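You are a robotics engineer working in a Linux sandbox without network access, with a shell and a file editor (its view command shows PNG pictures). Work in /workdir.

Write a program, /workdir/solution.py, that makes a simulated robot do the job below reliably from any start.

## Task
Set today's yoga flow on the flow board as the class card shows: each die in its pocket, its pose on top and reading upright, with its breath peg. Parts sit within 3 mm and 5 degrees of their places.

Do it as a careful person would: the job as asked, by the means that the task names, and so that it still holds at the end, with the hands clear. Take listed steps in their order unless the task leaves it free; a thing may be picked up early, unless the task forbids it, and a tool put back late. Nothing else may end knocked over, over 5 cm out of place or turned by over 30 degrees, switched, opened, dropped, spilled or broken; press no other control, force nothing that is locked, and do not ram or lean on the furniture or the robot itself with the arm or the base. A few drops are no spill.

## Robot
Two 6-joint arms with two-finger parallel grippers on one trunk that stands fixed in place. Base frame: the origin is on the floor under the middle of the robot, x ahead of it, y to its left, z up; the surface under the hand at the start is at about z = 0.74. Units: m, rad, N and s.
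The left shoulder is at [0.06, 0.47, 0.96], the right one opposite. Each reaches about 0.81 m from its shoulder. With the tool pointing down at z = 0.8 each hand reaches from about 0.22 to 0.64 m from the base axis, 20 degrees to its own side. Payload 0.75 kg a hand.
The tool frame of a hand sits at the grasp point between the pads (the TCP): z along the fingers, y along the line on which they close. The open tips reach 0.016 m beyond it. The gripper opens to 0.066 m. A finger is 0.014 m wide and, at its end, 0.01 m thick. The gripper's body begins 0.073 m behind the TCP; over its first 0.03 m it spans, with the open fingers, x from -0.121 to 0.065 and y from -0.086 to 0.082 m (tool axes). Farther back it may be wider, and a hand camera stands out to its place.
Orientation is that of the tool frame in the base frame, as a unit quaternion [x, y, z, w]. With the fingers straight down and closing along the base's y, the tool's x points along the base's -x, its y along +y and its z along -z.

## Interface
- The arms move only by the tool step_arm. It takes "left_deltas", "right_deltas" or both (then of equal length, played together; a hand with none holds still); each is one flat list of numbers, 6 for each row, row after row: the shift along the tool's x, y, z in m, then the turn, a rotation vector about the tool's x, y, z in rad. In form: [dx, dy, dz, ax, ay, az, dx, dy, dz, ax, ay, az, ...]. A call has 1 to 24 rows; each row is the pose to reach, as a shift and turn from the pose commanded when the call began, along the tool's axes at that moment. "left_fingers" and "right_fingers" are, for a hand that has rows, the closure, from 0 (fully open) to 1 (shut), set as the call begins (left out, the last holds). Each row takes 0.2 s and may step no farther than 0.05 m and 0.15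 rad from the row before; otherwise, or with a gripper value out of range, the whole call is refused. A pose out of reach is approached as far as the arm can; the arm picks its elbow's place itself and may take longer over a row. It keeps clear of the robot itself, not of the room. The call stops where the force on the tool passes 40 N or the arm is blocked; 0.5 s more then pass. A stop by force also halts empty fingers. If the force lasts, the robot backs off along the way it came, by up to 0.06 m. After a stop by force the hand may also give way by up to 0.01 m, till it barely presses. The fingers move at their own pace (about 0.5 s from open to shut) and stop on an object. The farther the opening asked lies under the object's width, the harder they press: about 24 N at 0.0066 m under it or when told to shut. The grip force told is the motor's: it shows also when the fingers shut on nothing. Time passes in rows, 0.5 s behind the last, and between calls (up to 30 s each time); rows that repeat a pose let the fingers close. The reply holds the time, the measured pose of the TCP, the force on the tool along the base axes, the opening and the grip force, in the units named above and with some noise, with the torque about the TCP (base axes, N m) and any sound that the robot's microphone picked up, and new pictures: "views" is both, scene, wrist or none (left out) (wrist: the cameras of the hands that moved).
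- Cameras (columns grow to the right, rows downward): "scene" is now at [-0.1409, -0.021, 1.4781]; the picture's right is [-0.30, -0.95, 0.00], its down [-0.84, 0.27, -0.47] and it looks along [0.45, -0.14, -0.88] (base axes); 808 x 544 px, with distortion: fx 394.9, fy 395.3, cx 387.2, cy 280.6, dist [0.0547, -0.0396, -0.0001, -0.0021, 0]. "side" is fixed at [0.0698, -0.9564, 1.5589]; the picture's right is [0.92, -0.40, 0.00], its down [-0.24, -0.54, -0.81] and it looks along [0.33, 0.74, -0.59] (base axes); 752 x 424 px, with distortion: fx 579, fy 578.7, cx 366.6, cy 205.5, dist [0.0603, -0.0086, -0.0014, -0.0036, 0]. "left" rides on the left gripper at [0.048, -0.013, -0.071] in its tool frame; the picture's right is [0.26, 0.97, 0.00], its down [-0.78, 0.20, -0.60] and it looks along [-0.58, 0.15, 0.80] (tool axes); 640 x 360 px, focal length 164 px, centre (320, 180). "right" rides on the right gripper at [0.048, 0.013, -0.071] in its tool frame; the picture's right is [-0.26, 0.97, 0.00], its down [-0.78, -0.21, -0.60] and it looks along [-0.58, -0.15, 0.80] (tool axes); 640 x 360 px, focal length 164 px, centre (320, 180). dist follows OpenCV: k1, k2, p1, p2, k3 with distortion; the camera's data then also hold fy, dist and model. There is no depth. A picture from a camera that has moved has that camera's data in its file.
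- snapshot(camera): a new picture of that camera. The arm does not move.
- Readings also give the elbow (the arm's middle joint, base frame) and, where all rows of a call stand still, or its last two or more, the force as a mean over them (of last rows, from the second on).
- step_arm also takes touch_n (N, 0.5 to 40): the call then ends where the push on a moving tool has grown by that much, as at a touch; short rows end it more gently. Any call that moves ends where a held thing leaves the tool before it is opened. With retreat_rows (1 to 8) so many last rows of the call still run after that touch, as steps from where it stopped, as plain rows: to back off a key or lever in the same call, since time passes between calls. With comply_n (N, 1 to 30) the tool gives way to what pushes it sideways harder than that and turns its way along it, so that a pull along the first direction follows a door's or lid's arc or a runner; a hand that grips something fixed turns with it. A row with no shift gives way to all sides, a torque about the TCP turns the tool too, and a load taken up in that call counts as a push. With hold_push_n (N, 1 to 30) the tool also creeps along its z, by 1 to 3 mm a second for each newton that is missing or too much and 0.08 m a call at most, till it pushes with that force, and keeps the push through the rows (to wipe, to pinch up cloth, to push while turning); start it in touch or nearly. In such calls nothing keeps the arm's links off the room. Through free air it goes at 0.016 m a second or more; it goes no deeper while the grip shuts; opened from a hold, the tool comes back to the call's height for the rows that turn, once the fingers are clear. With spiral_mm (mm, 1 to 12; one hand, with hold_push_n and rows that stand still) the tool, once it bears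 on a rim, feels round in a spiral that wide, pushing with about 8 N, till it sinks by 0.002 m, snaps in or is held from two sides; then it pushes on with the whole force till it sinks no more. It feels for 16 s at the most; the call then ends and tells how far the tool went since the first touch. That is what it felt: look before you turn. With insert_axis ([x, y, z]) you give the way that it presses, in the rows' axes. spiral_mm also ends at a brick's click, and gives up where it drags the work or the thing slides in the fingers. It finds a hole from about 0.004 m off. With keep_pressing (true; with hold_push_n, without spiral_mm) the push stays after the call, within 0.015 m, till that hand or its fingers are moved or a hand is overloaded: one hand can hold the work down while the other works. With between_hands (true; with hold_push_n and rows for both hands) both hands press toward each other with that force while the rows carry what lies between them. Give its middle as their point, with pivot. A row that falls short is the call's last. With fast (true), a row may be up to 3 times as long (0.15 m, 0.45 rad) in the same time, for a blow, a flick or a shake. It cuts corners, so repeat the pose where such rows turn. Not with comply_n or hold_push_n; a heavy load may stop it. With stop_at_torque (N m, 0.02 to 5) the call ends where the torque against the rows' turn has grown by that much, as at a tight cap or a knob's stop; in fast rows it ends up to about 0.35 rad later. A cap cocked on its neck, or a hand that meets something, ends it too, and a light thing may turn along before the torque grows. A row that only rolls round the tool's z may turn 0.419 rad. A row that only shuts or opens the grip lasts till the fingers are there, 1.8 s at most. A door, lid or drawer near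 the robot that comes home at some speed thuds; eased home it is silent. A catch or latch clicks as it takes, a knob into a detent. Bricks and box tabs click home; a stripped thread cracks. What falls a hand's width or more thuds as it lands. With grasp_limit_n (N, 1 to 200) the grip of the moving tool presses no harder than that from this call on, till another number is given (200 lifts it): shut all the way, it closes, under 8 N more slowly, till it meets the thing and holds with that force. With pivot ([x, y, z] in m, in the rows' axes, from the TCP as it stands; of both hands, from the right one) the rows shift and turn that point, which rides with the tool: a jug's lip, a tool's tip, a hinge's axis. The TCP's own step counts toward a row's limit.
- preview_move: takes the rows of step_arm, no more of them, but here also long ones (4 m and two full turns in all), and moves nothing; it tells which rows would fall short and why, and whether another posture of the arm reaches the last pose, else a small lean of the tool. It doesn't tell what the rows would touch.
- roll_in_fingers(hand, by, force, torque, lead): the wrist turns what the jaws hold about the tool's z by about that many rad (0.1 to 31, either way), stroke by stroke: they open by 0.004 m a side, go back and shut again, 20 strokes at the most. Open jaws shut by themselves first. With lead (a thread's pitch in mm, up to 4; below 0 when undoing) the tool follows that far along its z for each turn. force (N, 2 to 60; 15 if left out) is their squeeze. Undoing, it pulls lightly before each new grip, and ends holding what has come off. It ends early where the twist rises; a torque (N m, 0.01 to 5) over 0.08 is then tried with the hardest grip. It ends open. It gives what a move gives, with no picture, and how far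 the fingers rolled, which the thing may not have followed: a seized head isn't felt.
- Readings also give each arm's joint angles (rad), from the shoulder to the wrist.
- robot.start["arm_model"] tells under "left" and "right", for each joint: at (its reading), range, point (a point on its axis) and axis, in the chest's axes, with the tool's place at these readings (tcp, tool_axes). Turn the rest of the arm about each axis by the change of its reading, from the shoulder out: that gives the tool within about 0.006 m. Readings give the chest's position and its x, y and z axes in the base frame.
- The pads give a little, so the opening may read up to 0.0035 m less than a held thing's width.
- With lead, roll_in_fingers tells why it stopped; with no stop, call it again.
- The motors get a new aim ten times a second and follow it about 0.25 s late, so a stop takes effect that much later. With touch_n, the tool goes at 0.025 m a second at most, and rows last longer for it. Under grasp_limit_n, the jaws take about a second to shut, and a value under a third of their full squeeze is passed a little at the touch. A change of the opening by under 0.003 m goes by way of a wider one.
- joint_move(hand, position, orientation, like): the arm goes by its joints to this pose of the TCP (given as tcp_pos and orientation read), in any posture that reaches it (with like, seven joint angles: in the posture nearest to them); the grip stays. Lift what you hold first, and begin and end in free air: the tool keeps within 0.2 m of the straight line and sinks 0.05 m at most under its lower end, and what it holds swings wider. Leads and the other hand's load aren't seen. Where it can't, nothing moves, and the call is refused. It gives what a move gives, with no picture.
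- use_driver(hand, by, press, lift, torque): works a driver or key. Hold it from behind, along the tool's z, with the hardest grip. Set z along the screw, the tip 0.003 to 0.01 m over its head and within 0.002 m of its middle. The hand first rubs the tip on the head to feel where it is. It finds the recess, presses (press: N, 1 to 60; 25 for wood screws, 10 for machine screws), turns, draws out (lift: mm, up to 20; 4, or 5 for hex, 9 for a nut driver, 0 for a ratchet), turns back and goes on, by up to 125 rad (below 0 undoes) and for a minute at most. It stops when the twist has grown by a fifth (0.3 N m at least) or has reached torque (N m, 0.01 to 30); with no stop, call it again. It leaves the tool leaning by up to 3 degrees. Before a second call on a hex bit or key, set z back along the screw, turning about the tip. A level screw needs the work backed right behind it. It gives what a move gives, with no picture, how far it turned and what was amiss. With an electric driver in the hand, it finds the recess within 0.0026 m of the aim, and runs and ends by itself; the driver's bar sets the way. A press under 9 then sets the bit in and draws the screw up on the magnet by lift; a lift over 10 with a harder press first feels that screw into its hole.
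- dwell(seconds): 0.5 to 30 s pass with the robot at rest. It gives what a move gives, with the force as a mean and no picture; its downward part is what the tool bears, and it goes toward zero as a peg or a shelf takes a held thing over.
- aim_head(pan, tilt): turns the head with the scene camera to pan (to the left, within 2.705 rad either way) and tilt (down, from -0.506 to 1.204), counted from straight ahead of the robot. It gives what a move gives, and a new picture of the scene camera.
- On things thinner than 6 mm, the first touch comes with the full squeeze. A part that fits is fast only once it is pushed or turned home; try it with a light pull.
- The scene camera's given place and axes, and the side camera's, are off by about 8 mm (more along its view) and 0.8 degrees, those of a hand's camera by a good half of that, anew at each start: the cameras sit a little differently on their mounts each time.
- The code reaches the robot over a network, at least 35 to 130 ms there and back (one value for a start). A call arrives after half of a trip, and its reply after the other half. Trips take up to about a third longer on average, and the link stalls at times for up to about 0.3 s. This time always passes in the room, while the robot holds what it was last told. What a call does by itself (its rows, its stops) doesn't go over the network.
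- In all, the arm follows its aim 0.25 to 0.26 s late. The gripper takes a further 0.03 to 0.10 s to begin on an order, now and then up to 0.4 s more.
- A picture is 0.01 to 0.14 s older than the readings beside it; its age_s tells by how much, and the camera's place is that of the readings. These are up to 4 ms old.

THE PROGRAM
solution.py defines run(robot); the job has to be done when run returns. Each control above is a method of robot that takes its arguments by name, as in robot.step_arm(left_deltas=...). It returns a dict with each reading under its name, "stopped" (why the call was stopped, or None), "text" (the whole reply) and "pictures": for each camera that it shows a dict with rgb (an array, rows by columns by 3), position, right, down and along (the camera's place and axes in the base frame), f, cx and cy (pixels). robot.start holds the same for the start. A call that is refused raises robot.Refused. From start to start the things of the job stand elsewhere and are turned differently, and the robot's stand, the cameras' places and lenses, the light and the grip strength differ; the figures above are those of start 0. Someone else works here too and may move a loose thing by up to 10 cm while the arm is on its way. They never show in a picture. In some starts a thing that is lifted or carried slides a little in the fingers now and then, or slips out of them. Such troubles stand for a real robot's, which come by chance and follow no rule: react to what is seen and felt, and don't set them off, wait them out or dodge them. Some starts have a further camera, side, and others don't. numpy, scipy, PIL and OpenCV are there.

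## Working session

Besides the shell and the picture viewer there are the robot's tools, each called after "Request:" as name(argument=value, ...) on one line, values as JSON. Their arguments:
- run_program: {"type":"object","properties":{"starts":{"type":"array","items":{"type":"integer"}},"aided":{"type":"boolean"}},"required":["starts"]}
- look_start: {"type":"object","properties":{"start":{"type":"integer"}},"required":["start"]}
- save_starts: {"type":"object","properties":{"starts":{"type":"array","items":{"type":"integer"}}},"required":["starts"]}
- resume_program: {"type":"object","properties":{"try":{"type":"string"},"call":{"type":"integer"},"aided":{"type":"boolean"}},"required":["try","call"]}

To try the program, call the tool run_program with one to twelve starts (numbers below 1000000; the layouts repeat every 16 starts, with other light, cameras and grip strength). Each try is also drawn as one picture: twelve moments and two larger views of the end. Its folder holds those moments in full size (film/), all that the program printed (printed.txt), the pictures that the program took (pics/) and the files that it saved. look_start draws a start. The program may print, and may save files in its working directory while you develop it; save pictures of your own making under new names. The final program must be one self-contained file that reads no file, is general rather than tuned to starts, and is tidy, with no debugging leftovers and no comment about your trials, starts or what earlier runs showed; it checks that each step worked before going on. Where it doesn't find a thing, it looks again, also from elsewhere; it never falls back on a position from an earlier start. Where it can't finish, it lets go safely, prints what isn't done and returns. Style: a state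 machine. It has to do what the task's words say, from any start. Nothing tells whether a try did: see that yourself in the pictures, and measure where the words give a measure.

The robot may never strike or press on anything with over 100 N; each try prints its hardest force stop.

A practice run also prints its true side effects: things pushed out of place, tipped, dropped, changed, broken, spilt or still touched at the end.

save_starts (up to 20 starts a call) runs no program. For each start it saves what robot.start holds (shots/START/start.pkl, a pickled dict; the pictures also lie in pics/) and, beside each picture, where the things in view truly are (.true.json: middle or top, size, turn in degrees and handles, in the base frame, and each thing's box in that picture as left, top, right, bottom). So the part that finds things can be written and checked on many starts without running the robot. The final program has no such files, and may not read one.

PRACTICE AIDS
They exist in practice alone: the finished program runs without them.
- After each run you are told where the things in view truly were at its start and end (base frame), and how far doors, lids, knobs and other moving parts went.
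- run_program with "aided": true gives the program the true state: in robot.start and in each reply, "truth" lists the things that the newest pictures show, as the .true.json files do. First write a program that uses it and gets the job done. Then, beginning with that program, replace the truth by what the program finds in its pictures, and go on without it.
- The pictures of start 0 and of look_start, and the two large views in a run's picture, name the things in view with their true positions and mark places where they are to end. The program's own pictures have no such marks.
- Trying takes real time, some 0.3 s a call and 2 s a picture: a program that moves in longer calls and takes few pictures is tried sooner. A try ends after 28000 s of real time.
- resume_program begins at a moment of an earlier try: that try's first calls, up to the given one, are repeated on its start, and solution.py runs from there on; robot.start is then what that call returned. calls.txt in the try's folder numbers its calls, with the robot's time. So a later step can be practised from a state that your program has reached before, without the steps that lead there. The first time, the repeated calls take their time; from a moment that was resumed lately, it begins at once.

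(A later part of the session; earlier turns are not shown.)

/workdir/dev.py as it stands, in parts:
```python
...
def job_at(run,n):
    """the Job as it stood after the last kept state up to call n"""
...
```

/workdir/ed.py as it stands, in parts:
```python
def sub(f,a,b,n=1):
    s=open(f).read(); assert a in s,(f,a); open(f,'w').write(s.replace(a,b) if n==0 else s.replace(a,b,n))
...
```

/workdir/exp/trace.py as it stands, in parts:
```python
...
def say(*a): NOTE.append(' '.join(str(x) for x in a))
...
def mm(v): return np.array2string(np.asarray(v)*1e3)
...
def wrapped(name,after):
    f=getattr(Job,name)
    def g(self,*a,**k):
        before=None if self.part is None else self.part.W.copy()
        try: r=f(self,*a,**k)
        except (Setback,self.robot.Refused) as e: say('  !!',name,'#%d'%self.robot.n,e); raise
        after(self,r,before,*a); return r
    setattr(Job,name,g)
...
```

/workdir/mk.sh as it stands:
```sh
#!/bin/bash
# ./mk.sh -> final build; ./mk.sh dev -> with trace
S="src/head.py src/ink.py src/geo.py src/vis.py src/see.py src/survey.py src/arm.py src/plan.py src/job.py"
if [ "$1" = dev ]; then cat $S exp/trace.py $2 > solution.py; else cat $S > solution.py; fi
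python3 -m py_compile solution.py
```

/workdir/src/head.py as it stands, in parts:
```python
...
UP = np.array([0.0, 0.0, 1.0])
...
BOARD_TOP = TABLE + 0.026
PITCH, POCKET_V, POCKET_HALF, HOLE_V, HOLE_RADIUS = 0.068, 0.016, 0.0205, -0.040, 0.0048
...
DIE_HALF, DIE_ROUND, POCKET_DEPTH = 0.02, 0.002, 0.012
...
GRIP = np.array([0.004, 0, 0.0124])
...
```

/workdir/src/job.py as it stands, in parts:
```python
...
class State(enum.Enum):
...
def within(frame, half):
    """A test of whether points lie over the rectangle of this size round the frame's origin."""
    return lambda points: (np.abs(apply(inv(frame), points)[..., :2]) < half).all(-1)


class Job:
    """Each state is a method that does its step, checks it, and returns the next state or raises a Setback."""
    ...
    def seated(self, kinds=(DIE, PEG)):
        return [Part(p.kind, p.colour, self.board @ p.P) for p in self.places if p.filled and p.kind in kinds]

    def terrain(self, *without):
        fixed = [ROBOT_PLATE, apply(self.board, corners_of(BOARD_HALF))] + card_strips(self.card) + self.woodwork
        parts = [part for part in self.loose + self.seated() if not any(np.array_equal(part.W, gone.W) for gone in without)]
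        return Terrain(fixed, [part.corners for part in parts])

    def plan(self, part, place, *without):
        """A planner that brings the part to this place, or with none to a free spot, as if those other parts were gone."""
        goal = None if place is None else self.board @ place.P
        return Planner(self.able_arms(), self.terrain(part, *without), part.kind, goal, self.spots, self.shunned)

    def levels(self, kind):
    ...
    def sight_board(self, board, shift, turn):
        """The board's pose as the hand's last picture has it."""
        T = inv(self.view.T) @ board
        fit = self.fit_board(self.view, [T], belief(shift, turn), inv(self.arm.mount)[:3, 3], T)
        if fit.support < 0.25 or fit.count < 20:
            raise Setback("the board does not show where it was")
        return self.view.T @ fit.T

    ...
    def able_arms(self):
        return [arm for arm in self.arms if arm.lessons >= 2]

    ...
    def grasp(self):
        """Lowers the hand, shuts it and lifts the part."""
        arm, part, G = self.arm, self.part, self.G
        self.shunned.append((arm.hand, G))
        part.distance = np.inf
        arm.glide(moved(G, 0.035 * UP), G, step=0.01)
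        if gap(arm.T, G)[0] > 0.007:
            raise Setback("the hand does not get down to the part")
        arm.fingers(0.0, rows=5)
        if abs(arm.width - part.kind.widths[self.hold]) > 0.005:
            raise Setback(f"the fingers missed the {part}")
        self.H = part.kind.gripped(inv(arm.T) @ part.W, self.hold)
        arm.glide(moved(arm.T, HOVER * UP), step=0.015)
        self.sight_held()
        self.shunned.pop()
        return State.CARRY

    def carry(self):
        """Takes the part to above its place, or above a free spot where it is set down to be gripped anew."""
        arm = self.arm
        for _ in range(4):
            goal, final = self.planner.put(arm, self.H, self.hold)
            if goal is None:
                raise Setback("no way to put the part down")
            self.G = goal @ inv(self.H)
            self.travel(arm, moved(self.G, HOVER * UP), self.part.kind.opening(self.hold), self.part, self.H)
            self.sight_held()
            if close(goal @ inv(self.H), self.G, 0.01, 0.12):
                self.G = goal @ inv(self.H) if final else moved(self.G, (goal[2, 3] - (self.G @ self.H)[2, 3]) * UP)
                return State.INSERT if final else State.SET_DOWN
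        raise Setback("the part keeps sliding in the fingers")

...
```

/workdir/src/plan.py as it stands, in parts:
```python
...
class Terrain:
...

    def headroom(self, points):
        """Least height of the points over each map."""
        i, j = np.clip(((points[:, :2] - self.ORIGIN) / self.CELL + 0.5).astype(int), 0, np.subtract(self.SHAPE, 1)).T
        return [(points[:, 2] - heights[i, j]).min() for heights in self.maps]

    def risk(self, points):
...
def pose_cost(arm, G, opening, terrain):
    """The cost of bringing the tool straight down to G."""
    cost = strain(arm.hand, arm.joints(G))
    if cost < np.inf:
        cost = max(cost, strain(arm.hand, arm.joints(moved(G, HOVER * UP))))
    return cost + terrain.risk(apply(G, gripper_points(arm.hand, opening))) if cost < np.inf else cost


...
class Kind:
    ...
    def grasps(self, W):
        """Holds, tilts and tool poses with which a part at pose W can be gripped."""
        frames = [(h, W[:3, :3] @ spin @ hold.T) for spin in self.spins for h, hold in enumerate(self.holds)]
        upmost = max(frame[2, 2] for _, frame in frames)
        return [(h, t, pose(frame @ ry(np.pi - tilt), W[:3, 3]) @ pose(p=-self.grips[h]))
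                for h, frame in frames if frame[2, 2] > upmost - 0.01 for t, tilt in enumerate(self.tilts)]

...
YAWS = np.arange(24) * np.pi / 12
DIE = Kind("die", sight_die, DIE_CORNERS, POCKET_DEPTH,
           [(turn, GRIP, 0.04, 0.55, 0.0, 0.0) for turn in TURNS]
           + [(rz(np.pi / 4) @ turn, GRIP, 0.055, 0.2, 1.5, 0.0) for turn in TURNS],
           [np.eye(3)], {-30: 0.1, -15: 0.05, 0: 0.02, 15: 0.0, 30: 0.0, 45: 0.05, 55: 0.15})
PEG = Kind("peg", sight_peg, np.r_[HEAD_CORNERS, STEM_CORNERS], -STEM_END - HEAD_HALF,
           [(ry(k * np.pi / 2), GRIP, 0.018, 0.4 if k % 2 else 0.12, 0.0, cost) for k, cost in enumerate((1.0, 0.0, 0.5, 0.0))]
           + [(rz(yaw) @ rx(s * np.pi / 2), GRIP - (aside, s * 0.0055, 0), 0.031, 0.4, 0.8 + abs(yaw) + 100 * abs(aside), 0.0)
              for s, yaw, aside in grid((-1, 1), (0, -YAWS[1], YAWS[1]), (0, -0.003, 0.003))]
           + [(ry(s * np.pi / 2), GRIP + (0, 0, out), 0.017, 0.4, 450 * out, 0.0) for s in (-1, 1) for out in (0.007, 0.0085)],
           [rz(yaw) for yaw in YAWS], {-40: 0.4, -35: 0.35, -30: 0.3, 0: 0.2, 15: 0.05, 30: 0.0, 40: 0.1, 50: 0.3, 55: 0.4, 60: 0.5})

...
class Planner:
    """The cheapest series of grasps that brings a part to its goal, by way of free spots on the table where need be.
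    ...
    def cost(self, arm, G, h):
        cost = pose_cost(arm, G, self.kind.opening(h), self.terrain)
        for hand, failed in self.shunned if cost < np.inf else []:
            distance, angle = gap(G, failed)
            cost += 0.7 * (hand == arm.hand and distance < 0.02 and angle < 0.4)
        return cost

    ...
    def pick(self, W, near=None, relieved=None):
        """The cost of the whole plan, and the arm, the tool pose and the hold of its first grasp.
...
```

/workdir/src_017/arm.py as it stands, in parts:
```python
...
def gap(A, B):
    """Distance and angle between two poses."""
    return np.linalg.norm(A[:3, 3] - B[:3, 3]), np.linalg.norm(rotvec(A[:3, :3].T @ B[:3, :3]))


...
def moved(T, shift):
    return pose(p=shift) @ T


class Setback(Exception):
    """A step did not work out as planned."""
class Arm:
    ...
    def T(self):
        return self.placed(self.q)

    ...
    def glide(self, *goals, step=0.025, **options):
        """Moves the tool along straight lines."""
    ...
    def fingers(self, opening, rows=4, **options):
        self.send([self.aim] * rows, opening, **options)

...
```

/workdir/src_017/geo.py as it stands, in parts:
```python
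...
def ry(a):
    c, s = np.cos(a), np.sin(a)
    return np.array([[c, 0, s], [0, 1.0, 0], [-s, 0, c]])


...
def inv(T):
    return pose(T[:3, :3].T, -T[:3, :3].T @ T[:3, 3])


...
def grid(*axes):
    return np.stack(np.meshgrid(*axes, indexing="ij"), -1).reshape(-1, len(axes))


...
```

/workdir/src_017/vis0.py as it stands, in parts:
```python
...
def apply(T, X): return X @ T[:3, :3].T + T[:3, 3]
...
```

```bash
cd /workdir && grep -v '^      glide\|^    board\|^    cal' runs/020_start133/trace.txt | cut -c1-170 | head -230
```

```text
read #3 t=6 ->SURVEY 
survey #4 t=8 ->CALIBRATE gre pur red yel tea bla blu blu blu ora ora ora board [542.8 -54.2] 98.8 spots 9
calibrate #25 t=65 ->CHOOSE 
choose #25 t=65 ->APPROACH =========== hole 4 blue at [ 309.6 -271.1  760.5]
    locate #28 [-0.6  1.   0.5] [-0.  0. 10.]
approach #28 t=79 ->GRASP R(157,30)@[ 312 -271  774] hold 0
    held #32 H [  2.4   0.1  11. ]  s0.89
grasp #32 t=85 ->CARRY w 16.4
    DROP 33 blue peg at [530.1 -94.3 811.5]
  !! carry #35 dropped on purpose
  !! carry #35 dropped on purpose
recover #37 t=96 ->SURVEY 
survey #41 t=105 ->CHOOSE gre pur red yel tea bla blu blu blu_ ora ora ora_ board [542.8 -54.2] 98.8 spots 9
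choose #41 t=105 ->APPROACH =========== hole 1 blue at [530.  -88.6 763.1]
    locate #44 [-1.3 -2.7 -1.3] [ 3.8  9.2 -0. ]
approach #44 t=123 ->GRASP R(-112,0)@[527 -95 783] hold 23
  !! grasp #46 the fingers missed the blue peg
  !! grasp #46 the fingers missed the blue peg
recover #48 t=132 ->SURVEY 
survey #52 t=142 ->CHOOSE gre pur red yel tea bla blu blu blu_ ora ora ora_ board [542.8 -54.2] 98.8 spots 9
choose #52 t=142 ->APPROACH =========== hole 5 blue at [ 296.8   95.6  760.8]
    locate #55 [-0.1  3.1 -0.6] [-0.  0. 10.]
approach #55 t=159 ->GRASP L(72,30)@[ 296   96  773] hold 0
    held #59 H [  3.9   0.6  11.3]  s0.96
grasp #59 t=164 ->CARRY w 16.5
    DROP 60 blue peg at [ 567.8   53.1  843.8]
  !! carry #62 dropped on purpose
  !! carry #62 dropped on purpose
recover #64 t=177 ->SURVEY 
survey #68 t=186 ->CHOOSE gre pur red yel tea bla blu blu blu ora ora ora_ board [542.8 -54.2] 98.8 spots 9
choose #68 t=186 ->APPROACH =========== hole 4 blue at [517.4 -86.3 774.8]
    locate #71 [ 15.1  -4.5 -14.1] [ 3.   9.5 -0. ]
    locate #77 [-3.8 -0.1  1.3] [ 3.5  9.4 -0. ]
    locate #80 [ 2.   3.3 -0.4] [ 3.5  9.4 -0. ]
    locate #83 [-2.4 -3.3  0.5] [ 3.6  9.3 -0. ]
    locate #86 [ 2.6  3.4 -0.6] [ 3.5  9.4 -0. ]
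  !! approach #86 the blue peg does not keep its place
  !! approach #86 the blue peg does not keep its place
recover #88 t=261 ->SURVEY 
survey #92 t=270 ->CHOOSE gre pur red yel tea bla blu blu blu_ ora ora ora_ board [542.8 -54.2] 98.8 spots 9
choose #92 t=270 ->APPROACH =========== hole 1 blue at [545.8  -3.2 775.8]
    locate #95 [ 3.1  1.6 -2.5] [-9.8  2.   0. ]
    locate #97 [-1.5  1.1  0.6] [ 9.6 -2.8  0. ]
    locate #99 [ 0.4  0.4 -0.9] [-9.7  2.2  0. ]
approach #99 t=298 ->GRASP R(77,40)@[552  -6 785] hold 4
    held #103 H [  2.1   4.8  12.7]  s1.04
grasp #103 t=305 ->CARRY w 30.0
    held #106 H [  2.4   4.7  12.6] d [ 0.3 -0.1 -0.1] [ 0.1 -0.  -0.1] s1.02
carry #106 t=312 ->SET_DOWN R(-179,30)@[ 470 -285  761]
    locate #110 [ 5.4 -1.   0.5] [  0.3 -10.    0. ]
set_down #110 t=318 ->APPROACH 
    locate #112 [ 0.8  3.5 -0.5] [ -0.1 -10.    0. ]
approach #112 t=324 ->GRASP R(89,50)@[ 471 -295  760] hold 3
    held #116 H [ 3.1 -0.2 13. ]  s0.95
grasp #116 t=330 ->CARRY w 16.6
    DROP 117 blue peg at [ 557.7 -245.8  812.1]
  !! carry #119 dropped on purpose
  !! carry #119 dropped on purpose
recover #121 t=341 ->SURVEY 
survey #124 t=348 ->CHOOSE gre pur red yel tea bla blu blu blu_ ora ora ora_ board [542.8 -54.2] 98.8 spots 9
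choose #124 t=348 ->APPROACH =========== pocket 6 black at [373.9 -18.5 760. ]
    locate #127 [ 0.1 -0.3  0.9] [-0.1  0.  -0.9]
approach #127 t=366 ->GRASP R(-3,-15)@[381 -19 772] hold 11
    held #131 H [  4.3   0.3  13.2]  s0.93
grasp #131 t=372 ->CARRY w 39.3
    held #134 H [  3.9   0.3  13.8] d [-0.4  0.   0.7] [-0.3  0.4  0.1] s0.91
carry #134 t=379 ->SET_DOWN R(150,45)@[ 291   52  780]
    locate #138 [16.  -9.6  0.5] [ 0.8  1.2 -0.4]
set_down #138 t=386 ->APPROACH 
    locate #144 [-0.7 -0.1  0.2] [ 0.   0.   0.4]
approach #144 t=404 ->GRASP L(-118,15)@[ 298   44  774] hold 1
  !! sight_held #147 the black die is not in the fingers
  !! grasp #147 the black die is not in the fingers
  !! grasp #147 the black die is not in the fingers
recover #149 t=413 ->SURVEY 
survey #153 t=422 ->CHOOSE gre pur red yel tea bla blu blu blu_ ora ora ora_ board [542.8 -54.2] 98.8 spots 9
choose #153 t=422 ->APPROACH =========== hole 3 orange at [414.8 -97.1 760.5]
    locate #156 [-0.5  0.2  0.8] [-0.  0. 10.]
approach #156 t=441 ->GRASP R(125,30)@[416 -99 774] hold 0
    held #160 H [ 1.8 -0.2 11.2]  s0.97
grasp #160 t=447 ->CARRY w 16.7
    DROP 161 orange peg at [586.5 -82.5 840.6]
  !! carry #163 dropped on purpose
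  !! carry #163 dropped on purpose
recover #165 t=459 ->SURVEY 
survey #169 t=468 ->CHOOSE gre pur red yel tea bla blu blu blu_ ora ora ora_ board [542.8 -54.2] 98.8 spots 9
choose #169 t=468 ->APPROACH =========== hole 6 orange at [305.2 -34.5 760.8]
    locate #172 [-0.2  0.8  0.2] [ 0. -0. 10.]
approach #172 t=491 ->GRASP L(-65,15)@[305 -34 774] hold 0
    held #176 H [  4.4   0.1  12. ]  s0.83
grasp #176 t=497 ->CARRY w 16.5
    held #178 H [  4.1   0.3  12.3] d [-0.3  0.2  0.3] [ 0.1  0.8 -0. ] s0.58
carry #178 t=501 ->INSERT L(-36,15)@[ 557  119  789]
insert #185 t=511 ->CHECK 
    locate #186 [-0.2 -0.4 -0.8] [ 0. -0. 10.]
check #186 t=511 ->SURVEY True
survey #190 t=521 ->CHOOSE gre pur red yel tea bla blu blu blu_ ora ora_ board [542.8 -54.2] 98.8 spots 9
choose #190 t=521 ->APPROACH =========== hole 1 blue at [ 528.9 -221.5  786.3]
  !! locate #192 the blue peg is not where it was
  !! approach #192 the blue peg is not where it was
  !! approach #192 the blue peg is not where it was
recover #194 t=544 ->SURVEY 
survey #197 t=551 ->CHOOSE gre pur red yel tea bla blu blu blu_ ora ora_ board [542.8 -54.2] 98.8 spots 9
choose #197 t=551 ->APPROACH =========== hole 2 orange at [ 392.8 -299.6  748.8]
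    locate #199 [ 1.2  1.9 -0.2] [ 9.2  4.  -0. ]
approach #199 t=572 ->GRASP R(23,15)@[ 395 -297  762] hold 1
    held #203 H [ 5.7 -0.3 12.7]  s0.76
grasp #203 t=578 ->CARRY w 16.7
    held #205 H [ 6.2 -0.2 11.7] d [ 0.5  0.1 -0.9] [-0.   0.9 -0. ] s0.87
carry #205 t=582 ->SET_DOWN R(104,16)@[ 464 -288  762]
    locate #209 [ 0.9  1.2 -1.1] [-2.5  9.7 -0. ]
set_down #209 t=588 ->APPROACH 
    locate #212 [ 1.3 -5.9  1.8] [-2.6  9.6  0. ]
approach #212 t=598 ->GRASP R(-74,50)@[ 465 -289  761] hold 3
    held #216 H [ 2.4 -0.5  9.9]  s0.79
grasp #216 t=604 ->CARRY w 16.3
    held #218 H [ 4.3 -0.   9.9] d [ 1.9  0.5  0. ] [-0.  -3.4 -0. ] s1.03
carry #218 t=612 ->INSERT R(-95,-44)@[ 597 -159  780]
insert #225 t=622 ->CHECK 
    locate #226 [-0.9  1.4 -0. ] [-0. -0. 10.]
check #226 t=622 ->SURVEY True
survey #229 t=630 ->CHOOSE gre pur red yel tea bla blu blu blu_ ora board [542.8 -54.2] 98.8 spots 9
choose #229 t=630 ->APPROACH =========== pocket 6 black at [ 294.9   32.2  759.9]
    locate #232 [-0.1  2.5  0.1] [ 0.1 -0.1  0.8]
approach #232 t=649 ->GRASP L(57,0)@[ 297   38  772] hold 3
    held #236 H [  4.6   0.4  11.8]  s0.83
grasp #236 t=654 ->CARRY w 38.8
    held #239 H [  4.6   0.4  11.9] d [ 0. -0.  0.] [-0.  -0.   0.1] s0.82
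carry #239 t=664 ->INSERT L(-171,1)@[ 496  111  786]
insert #246 t=673 ->CHECK 
    locate #247 [-0.1 -0.2  0.3] [ 0.1  0.2  0. ]
check #247 t=673 ->SURVEY True
survey #251 t=683 ->CHOOSE gre pur red yel tea blu blu blu_ ora board [542.8 -54.2] 98.8 spots 9
choose #251 t=683 ->APPROACH =========== pocket 2 purple at [ 472.   237.4  760. ]
    locate #253 [ 0.7  0.4  1.6] [-0. -0. -0.]
approach #253 t=701 ->GRASP L(18,15)@[ 473  238  775] hold 3
    held #257 H [  4.2   0.4  12. ]  s0.90
grasp #257 t=706 ->CARRY w 39.1
    held #259 H [  4.8   0.4  15.7] d [ 0.6  0.   3.8] [-0.1 -1.9  0.5] s0.92
carry #259 t=712 ->SET_DOWN L(-90,15)@[ 285   24  776]
    locate #263 [-0.2 -0.6  0.6] [ 0.   0.  -0.3]
set_down #263 t=718 ->APPROACH 
    locate #269 [ 0.4  1.   1.1] [-0.   0.   0.1]
approach #269 t=734 ->GRASP R(89,15)@[ 285   26  775] hold 1
    held #273 H [  3.7   0.2  11.5]  s0.92
grasp #273 t=740 ->CARRY w 39.6
    held #275 H [  3.9   0.2  11.6] d [ 0.2  0.   0.1] [-0.1  0.5  0.3] s0.92
carry #275 t=744 ->INSERT R(8,16)@[ 543 -157  786]
    DROP 278 purple die at [ 541.2 -158.6  792.5]
  !! insert #280 dropped on purpose
recover #285 t=760 ->SURVEY 
survey #289 t=770 ->CHOOSE gre pur red yel tea blu blu blu_ ora board [542.8 -54.2] 98.8 spots 9
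choose #289 t=770 ->APPROACH =========== pocket 2 purple at [419.5 -34.2 760. ]
    locate #292 [-0.   0.4  0.6] [ 0.  -0.1  0.3]
approach #292 t=788 ->GRASP R(53,0)@[422 -31 773] hold 1
    held #296 H [  4.6   0.   11.8]  s0.94
grasp #296 t=793 ->CARRY w 39.0
    held #298 H [  4.6   0.2  11.8] d [ 0.1  0.2  0. ] [-0.5  0.2 -0.1] s0.94
carry #298 t=796 ->INSERT R(8,1)@[ 547 -157  786]
insert #305 t=806 ->CHECK 
    locate #306 [ 0.1  0.2  0.3] [ 0. -0.  0.]
check #306 t=806 ->SURVEY True
survey #310 t=814 ->CHOOSE gre red yel tea blu blu blu_ ora board [542.8 -54.2] 98.8 spots 9
choose #310 t=814 ->APPROACH =========== hole 4 blue at [530.8 -87.4 761.6]
    locate #313 [-2.1 -3.1  0.8] [ 3.7  9.3 -0. ]
approach #313 t=838 ->GRASP R(-111,0)@[527 -94 782] hold 22
  !! grasp #315 the fingers missed the blue peg
  !! grasp #315 the fingers missed the blue peg
recover #317 t=847 ->SURVEY 
survey #321 t=856 ->CHOOSE gre red yel tea blu blu blu_ ora board [542.8 -54.2] 98.8 spots 9
choose #321 t=856 ->APPROACH =========== hole 4 blue at [ 529.  -221.4  786.4]
  !! locate #323 the blue peg is not where it was
  !! approach #323 the blue peg is not where it was
  !! approach #323 the blue peg is not where it was
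recover #325 t=875 ->SURVEY 
survey #328 t=882 ->CHOOSE gre red yel tea blu blu_ ora board [542.8 -54.2] 98.8 spots 9
choose #328 t=882 ->SEARCH =========== hole 4 blue at [ 529.  -221.4  786.4]
search #347 t=926 ->CHOOSE 
choose #347 t=926 ->APPROACH =========== hole 5 blue at [268.5 -80.  760.7]
    locate #349 [ 0.3  1.   0.3] [ 0. -0. 10.]
approach #349 t=941 ->GRASP L(-98,30)@[269 -76 774] hold 0
    held #353 H [  3.6   0.6  13. ]  s0.96
grasp #353 t=947 ->CARRY w 16.8
    held #355 H [  3.8   0.6  12.9] d [ 0.1 -0.  -0.1] [ 0.   0.6 -0. ] s0.76
carry #355 t=952 ->INSERT L(-36,30)@[ 564   54  789]
insert #363 t=965 ->CHECK 
    locate #364 [ 0.3 -1.  -2. ] [-0.  0. 10.]
check #364 t=965 ->SURVEY True
survey #368 t=976 ->CHOOSE gre red yel tea blu_ ora blu board [542.8 -54.2] 98.8 spots 9
choose #368 t=976 ->APPROACH =========== pocket 5 teal at [ 284.8  164.5  760. ]
    locate #371 [-0.5  0.5  0.9] [-0.3 -0.1 -0.4]
approach #371 t=999 ->GRASP R(105,45)@[ 286  159  773] hold 13
    held #375 H [  2.1   0.5  11.8]  s0.88
grasp #375 t=1005 ->CARRY w 39.4
    DROP 376 teal die at [ 488.7   53.1  876.3]
    SOUND 377 ['heard: thud']
  !! carry #378 dropped on purpose
  !! carry #378 dropped on purpose
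recover #380 t=1017 ->SURVEY 
survey #384 t=1028 ->CHOOSE gre red yel tea blu_ ora blu board [542.8 -54.2] 98.8 spots 9
choose #384 t=1028 ->APPROACH =========== pocket 5 teal at [354.8 -42.3 760.1]
    locate #387 [-0.8  3.1 -0.3] [-0.2  0.  -0.3]
approach #387 t=1053 ->GRASP L(78,-15)@[355 -32 771] hold 19
    held #391 H [ 5.3 -0.2 11.4]  s0.83
grasp #391 t=1058 ->CARRY w 39.2
    held #394 H [ 5.3 -0.5 11.3] d [ 0.  -0.3 -0.1] [ 0.6  0.1  0.1] s0.84
carry #394 t=1068 ->SET_DOWN L(-120,55)@[ 503  255  777]
    locate #398 [ 5.2  6.6  2.2] [-0.4  0.2  1.9]
set_down #398 t=1074 ->APPROACH 
    locate #401 [ 0.   1.7 -1.4] [ 0.  -0.   0.2]
approach #401 t=1084 ->GRASP L(60,30)@[ 504  257  774] hold 2
    held #405 H [  3.7   0.5  12.9]  s0.87
grasp #405 t=1090 ->CARRY w 39.6
    held #408 H [  3.8   0.5  13. ] d [ 0.1 -0.   0.1] [ 0.4 -0.2  0.1] s0.86
carry #408 t=1098 ->INSERT L(-80,30)@[ 510   47  787]
    hidden 0.20
insert #415 t=1108 ->CHECK 
    locate #416 [ 0.1 -1.2 -1. ] [-0.1 -0.2  0.5]
check #416 t=1108 ->SURVEY True
survey #420 t=1117 ->CHOOSE gre red yel blu_ ora blu board [542.8 -54.2] 98.8 spots 9
choose #420 t=1117 ->APPROACH =========== hole 4 blue at [522.6 -87.3 775.1]
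    locate #423 [ 10.9  -0.8 -13.6] [ 3.5  9.4 -0. ]
    locate #426 [-1.7 -3.1  0.1] [ 3.5  9.4 -0. ]
approach #426 t=1146 ->GRASP R(-110,0)@[530 -95 782] hold 23
    STOP 428 stopped in row 5 (right hand): the held thing left the tool; the commanded pose is now the measured one
  !! grasp #428 the right arm stopped: stopped in row 5 (right hand): the held thing left the tool; the commanded pose is now the measured one
  !! grasp #428 the right arm stopped: stopped in row 5 (right hand): the held thing left the tool; the commanded pose is now the measured one
recover #431 t=1155 ->SURVEY 
survey #435 t=1164 ->CHOOSE gre red yel blu ora blu board [542.8 -54.2] 98.8 spots 9
choose #435 t=1164 ->APPROACH =========== hole 4 blue at [521.5 -87.4 775.4]
```

```bash
cd /workdir && grep -v '^      glide\|^    board\|^    cal' runs/020_start133/trace.txt | cut -c1-170 | sed -n '231,420p' | grep -v '^    held\|^    locate' | awk '!s[$0]++'
```

```text
approach #440 t=1192 ->GRASP R(-110,0)@[533 -96 782] hold 23
  !! grasp #442 the fingers missed the blue peg
recover #444 t=1201 ->SURVEY 
survey #448 t=1210 ->CHOOSE gre red yel blu_ ora blu board [542.8 -54.2] 98.8 spots 9
choose #448 t=1210 ->APPROACH =========== hole 4 blue at [528.  -89.  775.2]
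approach #454 t=1246 ->GRASP R(-112,0)@[535 -96 782] hold 23
grasp #458 t=1252 ->CARRY w 15.3
carry #460 t=1257 ->SET_DOWN R(-14,15)@[ 388    5  775]
set_down #464 t=1262 ->APPROACH 
approach #466 t=1266 ->GRASP R(-14,50)@[ 386    6  760] hold 3
grasp #470 t=1272 ->CARRY w 16.6
    DROP 472 blue peg at [542.9  -6.1 877.2]
  !! carry #474 dropped on purpose
recover #476 t=1288 ->SURVEY 
survey #480 t=1298 ->CHOOSE gre red yel blu_ ora blu board [542.8 -54.2] 98.8 spots 9
choose #480 t=1298 ->APPROACH =========== pocket 3 red at [ 379.8  101.4  760. ]
approach #483 t=1320 ->GRASP R(76,45)@[ 378   96  773] hold 17
grasp #487 t=1326 ->CARRY w 39.4
carry #489 t=1331 ->SET_DOWN R(-15,-30)@[ 293   23  778]
set_down #493 t=1338 ->APPROACH 
approach #495 t=1341 ->GRASP R(-16,-30)@[ 302   20  770] hold 6
grasp #499 t=1346 ->CARRY w 39.3
carry #501 t=1351 ->SET_DOWN R(-29,45)@[ 351   12  777]
set_down #505 t=1357 ->APPROACH 
approach #507 t=1358 ->GRASP R(-29,45)@[ 349   12  773] hold 17
grasp #511 t=1364 ->CARRY w 39.4
carry #513 t=1368 ->SET_DOWN R(-14,-30)@[ 294   23  772]
set_down #517 t=1375 ->APPROACH 
approach #520 t=1383 ->GRASP R(164,15)@[ 285   25  775] hold 0
grasp #524 t=1389 ->CARRY w 39.2
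  !! sight_held #525 the red die is not in the fingers
  !! carry #525 the red die is not in the fingers
recover #527 t=1396 ->SURVEY 
survey #531 t=1405 ->CHOOSE gre red yel blu_ ora blu board [542.8 -54.2] 98.8 spots 9
choose #531 t=1405 ->APPROACH =========== pocket 3 red at [537.5 -90.  776. ]
approach #537 t=1441 ->GRASP R(-73,-24)@[527 -98 793] hold 2
grasp #541 t=1446 ->CARRY w 39.2
carry #543 t=1449 ->INSERT R(-80,-8)@[533 -91 788]
insert #551 t=1462 ->CHECK 
check #552 t=1462 ->SURVEY True
survey #556 t=1471 ->CHOOSE gre yel blu_ ora blu board [542.8 -54.2] 98.8 spots 9
choose #556 t=1471 ->APPROACH =========== hole 1 blue at [572.8 -28.  774.9]
approach #559 t=1492 ->GRASP R(18,30)@[573 -22 788] hold 17
grasp #563 t=1498 ->CARRY w 30.9
carry #565 t=1504 ->SET_DOWN R(45,15)@[ 313   70  762]
set_down #569 t=1510 ->APPROACH 
approach #571 t=1516 ->GRASP R(-55,-35)@[ 324   57  756] hold 1
grasp #575 t=1522 ->CARRY w 16.5
carry #578 t=1531 ->INSERT R(83,56)@[ 608 -228  787]
insert #585 t=1541 ->CHECK 
check #586 t=1541 ->SURVEY True
survey #589 t=1552 ->CHOOSE gre yel ora blu board [542.8 -54.2] 98.8 spots 9
choose #589 t=1552 ->APPROACH =========== pocket 4 yellow at [ 398.3  193.8  759.8]
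approach #591 t=1573 ->GRASP L(-22,0)@[ 402  191  774] hold 1
grasp #595 t=1578 ->CARRY w 39.0
carry #597 t=1581 ->SET_DOWN L(-45,0)@[ 313  126  772]
set_down #601 t=1586 ->APPROACH 
approach #607 t=1604 ->GRASP R(44,30)@[ 309  129  774] hold 0
grasp #611 t=1610 ->CARRY w 39.5
carry #613 t=1615 ->INSERT R(98,30)@[522 -25 786]
    hidden 0.29
insert #620 t=1623 ->CHECK 
check #621 t=1623 ->SURVEY True
survey #625 t=1633 ->CHOOSE gre ora blu board [545.3 -53.9] 98.7 spots 9
choose #625 t=1633 ->INSPECT =========== hole 3 orange at [631.1 -33.8 760.3]
inspect #628 t=1656 ->CHOOSE 
choose #628 t=1656 ->INSPECT =========== hole 4 blue at [ 551.6 -232.   764.8]
inspect #630 t=1671 ->CHOOSE 
choose #630 t=1671 ->CHOOSE =========== hole 4 blue at [ 553.1 -228.   762.5]
choose #630 t=1671 ->UNBLOCK =========== hole 4 blue at [ 553.1 -228.   762.5]
unblock #630 t=1671 ->APPROACH =========== pocket 1 blue at [ 553.1 -228.   762.5]
approach #632 t=1699 ->GRASP R(-28,0)@[ 555 -232  782] hold 23
    STOP 635 stopped in row 3 (right hand): the held thing left the tool; the commanded pose is now the measured one
  !! grasp #635 the right arm stopped: stopped in row 3 (right hand): the held thing left the tool; the commanded pose is now the measured one
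recover #638 t=1709 ->SURVEY 
survey #641 t=1716 ->CHOOSE gre ora_ board [545.3 -53.9] 98.7 spots 9
choose #641 t=1716 ->SEARCH =========== pocket 1 blue at [ 551.7 -230.1  761.5]
search #660 t=1750 ->CHOOSE 
choose #660 t=1750 ->UNBLOCK =========== pocket 1 blue at [ 551.7 -230.1  761.5]
unblock #660 t=1750 ->APPROACH =========== pocket 1 blue at [ 554.1 -226.7  763. ]
approach #667 t=1793 ->GRASP R(148,0)@[ 551 -218  781] hold 25
    STOP 670 stopped in row 3 (right hand): the held thing left the tool; the commanded pose is now the measured one
  !! grasp #670 the right arm stopped: stopped in row 3 (right hand): the held thing left the tool; the commanded pose is now the measured one
recover #673 t=1804 ->SURVEY 
survey #677 t=1812 ->CHOOSE gre ora_ board [545.3 -53.9] 98.7 spots 9
choose #677 t=1812 ->APPROACH =========== pocket 1 green at [331.2 -84.5 759.9]
approach #680 t=1825 ->GRASP R(3,45)@[325 -84 773] hold 13
  !! sight_held #683 the green die is not in the fingers
  !! grasp #683 the green die is not in the fingers
recover #685 t=1834 ->SURVEY 
survey #689 t=1844 ->CHOOSE gre ora_ board [545.3 -53.9] 98.7 spots 9
choose #689 t=1844 ->APPROACH =========== pocket 1 green at [330.  -83.7 759.9]
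approach #692 t=1857 ->GRASP L(0,45)@[322 -81 771] hold 13
grasp #696 t=1862 ->CARRY w 39.4
carry #699 t=1871 ->SET_DOWN L(-149,-30)@[ 369   19  775]
set_down #703 t=1876 ->APPROACH 
approach #709 t=1894 ->GRASP R(119,15)@[ 379   23  774] hold 0
grasp #713 t=1900 ->CARRY w 39.3
carry #715 t=1904 ->INSERT R(98,15)@[ 555 -223  786]
  !! insert #745 the green die does not go into pocket 1
recover #750 t=1971 ->SURVEY 
survey #754 t=1981 ->CHOOSE gre blu_ ora_ board [545.3 -53.9] 98.7 spots 9
choose #754 t=1981 ->UNBLOCK =========== pocket 1 green at [ 553.2 -223.6  790.6]
unblock #754 t=1981 ->APPROACH =========== pocket 1 blue at [ 563.9 -213.9  763. ]
approach #757 t=1997 ->GRASP R(99,0)@[ 563 -208  782] hold 25
    STOP 760 stopped in row 3 (right hand): the held thing left the tool; the commanded pose is now the measured one
  !! grasp #760 the right arm stopped: stopped in row 3 (right hand): the held thing left the tool; the commanded pose is now the measured one
recover #763 t=2009 ->SURVEY 
survey #767 t=2018 ->CHOOSE gre blu_ ora_ board [545.3 -53.9] 98.7 spots 9
choose #767 t=2018 ->UNBLOCK =========== pocket 1 blue at [ 563.6 -212.3  761.4]
unblock #767 t=2018 ->APPROACH =========== pocket 1 blue at [ 564.7 -213.8  762.8]
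approach #770 t=2033 ->GRASP R(-83,0)@[ 564 -220  782] hold 22
    STOP 773 stopped in row 3 (right hand): the held thing left the tool; the commanded pose is now the measured one
  !! grasp #773 the right arm stopped: stopped in row 3 (right hand): the held thing left the tool; the commanded pose is now the measured one
recover #776 t=2044 ->SURVEY 
survey #779 t=2052 ->CHOOSE gre blu_ ora_ board [545.3 -53.9] 98.7 spots 9
choose #779 t=2052 ->UNBLOCK =========== pocket 1 blue at [ 563.3 -215.7  762.2]
unblock #779 t=2052 ->APPROACH =========== pocket 1 blue at [ 551.6 -216.   762.7]
approach #782 t=2068 ->GRASP R(97,0)@[ 551 -211  782] hold 24
grasp #786 t=2076 ->CARRY w 16.8
```

```bash
cd /workdir && cat t70.py; cat > t79.py <<'E'
from dev import *
for n in (169,628):
    j=job_at('020_start133',n)
    p=[p for p in j.loose if p.colour=='orange' and p.W[0,3]>.6][0]
    print(n,p.W[:3,3]*1e3,p.W[:3,2]*10,p.distance, apply(inv(j.board),p.W[:3,3])*1e3)
    pl=[q for q in j.places if q.name=='hole 3'][0]
    others=[o for o in j.loose+j.seated() if o is not p]
    for wo in ([],others):
        P=j.plan(p,pl,*wo); print(P.pick(p.W)[0])
        for h,t,G in PEG.grasps(p.W):
            for a in j.arms:
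                c=P.cost(a,G,h)
                if c<np.inf: print('   ',a.hand,h,np.degrees(PEG.tilts[t]),c,P.held[j.arms.index(a),h,t])
E
python3 t79.py | head -60; sed -n 1,400p src/see.py | grep -n "^def "
```

```text
from dev import *
from multiprocessing import Pool
def job(f):
    d=pickle.load(open(f,'rb')); K={'die':DIE,'peg':PEG}; j=Job.__new__(Job); j.arms=[]
    for v in d['arms']: a=Arm.__new__(Arm); vars(a).update(v); j.arms.append(a)
    vars(j).update(d['rest']); j.loose=[]; j.places=places_of(FLOW); j.shunned=[]
    for p in j.places: p.filled=True
    return j
def laid(s):
    j=job('v/state_015_start41_8.pkl'); T=layout(s); b=[t for t in T if t['name']=='flow board'][0]
    j.board=pose(rz(np.radians(b['yaw'])),b['centre'][:2]+[BOARD_TOP]); j.woodwork=[]
    j.card=moved(j.card,(b['centre'][0]+.135-.7425,b['centre'][1]-.27,0))
    j.spots=[np.array([x,y,TABLE]) for x in (.33,.42) for y in (-.1,.03,.16,.29)]
    return j
def one(f):
    j=laid(f); rng=np.random.default_rng(0); out='%2d board %s'%(f,j.board[:2,3]*1e3)
    for zone in ('front','ends','back','top','pocket'):
        res=[]
        for k in range(6):
            place=j.places[6+rng.integers(6)]; place.filled=False; slot=rng.integers(6); yaw=rng.normal()*.15+np.pi*rng.integers(2); z=-.017
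            if zone=='front': p=(rng.uniform(-.2,.2),-.075)
            if zone=='back': p=(rng.uniform(-.2,.2),.075)
            if zone=='ends': p=(rng.choice([-1,1])*.225,rng.uniform(-.05,.05)); yaw+=np.pi/2
            if zone=='top':
                while 1:
                    p=(rng.uniform(-.2,.2),rng.uniform(-.06,0)); yaw=rng.uniform(0,6.3); z=.009
                    W=j.board@pose(rz(yaw)@ry(np.pi/2),(*p,z))
                    if Terrain([],[q.corners for q in j.seated()]).headroom(apply(W,filled(PEG.corners[::5],.003)))[-1]>0: break
            if zone=='pocket': p=pocket_point(slot)[:2]+(0,rng.uniform(-.011,.011)); z=-.003; j.places[slot].filled=False
            W=j.board@pose(rz(yaw)@ry(np.pi/2),(*p,z)); 
            C=apply(inv(j.board)@W,PEG.corners)
            if zone in('front','back'): W=moved(W,j.board[:3,1]*np.sign(p[1])*(.065-np.abs(C[:,1]).min()))
            if zone=='ends': W=moved(W,j.board[:3,0]*np.sign(p[0])*(.215-np.abs(C[:,0]).min()))
            part=Part(PEG,place.colour,W); j.loose=[part]
            pl=Planner(j.arms,j.terrain(part),PEG,j.board@place.P,j.spots,[]); c,a,G,h=pl.pick(W)
            res.append('%d'%min(c,9) if c<np.inf else 'x' if np.isfinite(pl.direct).any() else 'g'); place.filled=j.places[slot].filled=True
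        out+='  %s %s'%(zone,''.join(res))
    return out
fs={f.split('_')[2]:f for f in glob.glob('v/state*')}
with Pool(2) as p: print('\n'.join(p.map(one,[0,1,4,7,9,14],1)))
169 [630.  -33.6 760.4] [-0.  0. 10.] 1.0532253562995928 [  6.9 -89.3  -5.6]
6.405927079582129
    right 0 40.0 6.161924992173362 0.1440020874087672
6.405927079582129
    right 0 40.0 6.161924992173362 0.1440020874087672
628 [631.1 -33.8 760.3] [-0.  0. 10.] 1.054117236202539 [  6.8 -87.9  -5.7]
inf
inf
14:def printed(name, xy, blur):
21:def stroke_edges(name):
33:def ink_level(rgb, colour):
37:def normalised(rows, floor=1e-6):
42:def facing(T, least):
49:def without_shading(level, free):
55:def ink_score(view, T, colour, mask):
71:def die_matches(view, colour, mask):
86:def die_guesses(view, colour, height, allowed, count):
122:def resting_belief(view, shift, turn):
126:def find_die(view, colour, levels):
142:def find_tilted_die(view, colour, allowed):
163:def cylinder_outline(radius, low, high, rounding, eye):
177:def peg_matches(view, colour, mask):
184:def head_surface():
195:def peg_masks(view, T):
201:def lit_from_above(view, T, mask):
211:def peg_score(view, T, colour, own):
229:def peg_attitudes(floor, near):
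241:def solid_patches(view, colour):
248:def patch_middles(own):
267:def on_table(view, p):
273:def find_pegs(view, colour, levels, farthest):
306:def refit(view, T, match, prior, shakes):
317:def sight_die(view, T, colour, prior, shakes):
326:def search_die(view, colour, place):
336:def held_peg_matches(view, colour):
352:def sight_peg(view, T, colour, prior, shakes):
357:def set_board_matches(view, dice, others):
```

```bash
cd /workdir && cat ed.py && cp -r src src_020 && python3 - <<'E'
from ed import *
sub('src/plan.py','''    def headroom(self, points):
        """Least height of the points over each map."""
        i, j = np.clip(((points[:, :2] - self.ORIGIN) / self.CELL + 0.5).astype(int), 0, np.subtract(self.SHAPE, 1)).T
        return [(points[:, 2] - heights[i, j]).min() for heights in self.maps]
''','''    def cells(self, points):
        return tuple(np.clip(((points[..., :2] - self.ORIGIN) / self.CELL + 0.5).astype(int), 0, np.subtract(self.SHAPE, 1)).T)

    def hollow(self, pocket):
        """Takes the board away round the middle of a pocket: fingers that scoop slide in over the rim."""
        i, j = self.cells(pocket)
        for heights in self.maps:
            near = heights[i - 18:i + 19, j - 18:j + 19]
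            near[near < BOARD_TOP + 0.001] = BOARD_TOP - POCKET_DEPTH

    def headroom(self, points):
        """Least height of the points over each map."""
        cells = self.cells(points)
        return [(points[:, 2] - heights[cells]).min() for heights in self.maps]
''')
sub('src/plan.py','''              for s, yaw, aside in grid((-1, 1), (0, -YAWS[1], YAWS[1]), (0, -0.003, 0.003))]
           + [(ry(s * np.pi / 2), GRIP + (0, 0, out), 0.017, 0.4, 450 * out, 0.0) for s in (-1, 1) for out in (0.007, 0.0085)],
''','''              for s, yaw, aside in grid((-1, 1), (0, -YAWS[1], YAWS[1]), (0, -0.003, 0.003))],
''')
sub('src/job.py','''        goal = None if place is None else self.board @ place.P
        return Planner(self.able_arms(), self.terrain(part, *without), part.kind, goal, self.spots, self.shunned)
''','''        goal, terrain = None if place is None else self.board @ place.P, self.terrain(part, *without)
        for pocket in self.pockets_by(part):
            terrain.hollow((self.board @ pocket.P)[:3, 3])
        return Planner(self.able_arms(), terrain, part.kind, goal, self.spots, self.shunned)

    def pockets_by(self, part):
        """The pockets in which, or on whose rim, a peg lies."""
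        return [place for place in self.places
                if place.kind is DIE and part.kind is PEG and within(self.board @ place.P, POCKET_HALF + 0.008)(part.W[:3, 3])]
''')
sub('src/job.py','''        arm.glide(moved(G, 0.035 * UP), G, step=0.01)
        if gap(arm.T, G)[0] > 0.007:
            raise Setback("the hand does not get down to the part")
''','''        if self.pockets_by(part) and part.W[2, 3] < BOARD_TOP + 0.004:
            G = self.scoop(self.pockets_by(part)[0])
        else:
            arm.glide(moved(G, 0.035 * UP), G, step=0.01)
        if gap(arm.T, G)[0] > 0.007:
            raise Setback("the hand does not get down to the part")
''')
sub('src/job.py','''    def carry(self):
''','''    def scoop(self, pocket):
        """Sets the fingers on the rim of a pocket and draws them together, so that they centre the peg and sink in beside it."""
        arm, across = self.arm, self.G[:3, 1]
        to_middle = (self.sight_board(self.board, 0.005, 0.03) @ pocket.P - self.G)[:3, 3]
        G = moved(self.G, across * (across @ to_middle))
        arm.glide(moved(G, 0.035 * UP), G, step=0.01, opening=2 * POCKET_HALF + 0.004)
        arm.fingers(self.part.kind.widths[self.hold] + 0.005)
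        return G

    def carry(self):
''')
E
cat > exp/pocket.py <<'E'

# ---- practice only: let pegs fall into empty pockets
DROPS=[0]; _insert=Job.insert; _fo=filling_order
def filling_order(arms,terrain,board,places):
    step,regret=_fo(arms,terrain,board,places)
    return step,np.where(np.isfinite(regret),0,np.inf)+[3.*(p.kind is DIE) for p in places]
def _ins(j):
    if not hasattr(j,'rng'): j.rng=np.random.default_rng(int(abs(j.robot.start['left_tcp_pos'][0])*1e6)+int(time.time())//600)
    if j.part.kind is PEG and DROPS[0]<6:
        a=j.arm; W=a.T@j.H
        for p in sorted([p for p in j.places[:6] if not p.filled],key=lambda p:gap(j.board@p.P,W)[0]+j.rng.random()*.1):
            d=(j.board@p.P-W)[:3,3]; d[:2]+=j.rng.uniform(-.008,.008,2); d[2]=BOARD_TOP+.026-W[2,3]
            G=moved(a.T,d)
            if pose_cost(a,G,.03,j.terrain(j.part))<3:
                DROPS[0]+=1; j.place.tries-=1
                a.glide(moved(G,.02*UP),G); say('    DROP',j.robot.n,p.name)
                a.fingers(.03); j.H=None
                raise Setback('dropped on purpose')
    if DROPS[0]>=6 and j.part.kind is PEG and not any(j.pockets_by(p) for p in j.loose): j.last=True
    return _insert(j)
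Job.insert=_ins
_ch=Job.choose
def _ch2(j): return State.FINISH if getattr(j,'last',0) else _ch(j)
Job.choose=_ch2
wrapped('scoop',lambda j,r,b,*a:say('    SCOOP #%d'%j.robot.n,'lag',mm(j.arm.T[:3,3]-r[:3,3]),'shift',mm((r-j.G)[:3,3]),'w %.1f'%(j.arm.width*1e3),j.part.W[:3,2]*10))
E
./mk.sh dev exp/pocket.py
```

```text
def sub(f,a,b,n=1):
    s=open(f).read(); assert a in s,(f,a); open(f,'w').write(s.replace(a,b) if n==0 else s.replace(a,b,n))
def between(f,a,b,new):
    s=open(f).read(); i=s.index(a); j=s.index(b,i) if b else len(s); open(f,'w').write(s[:i]+new+s[j:])
```

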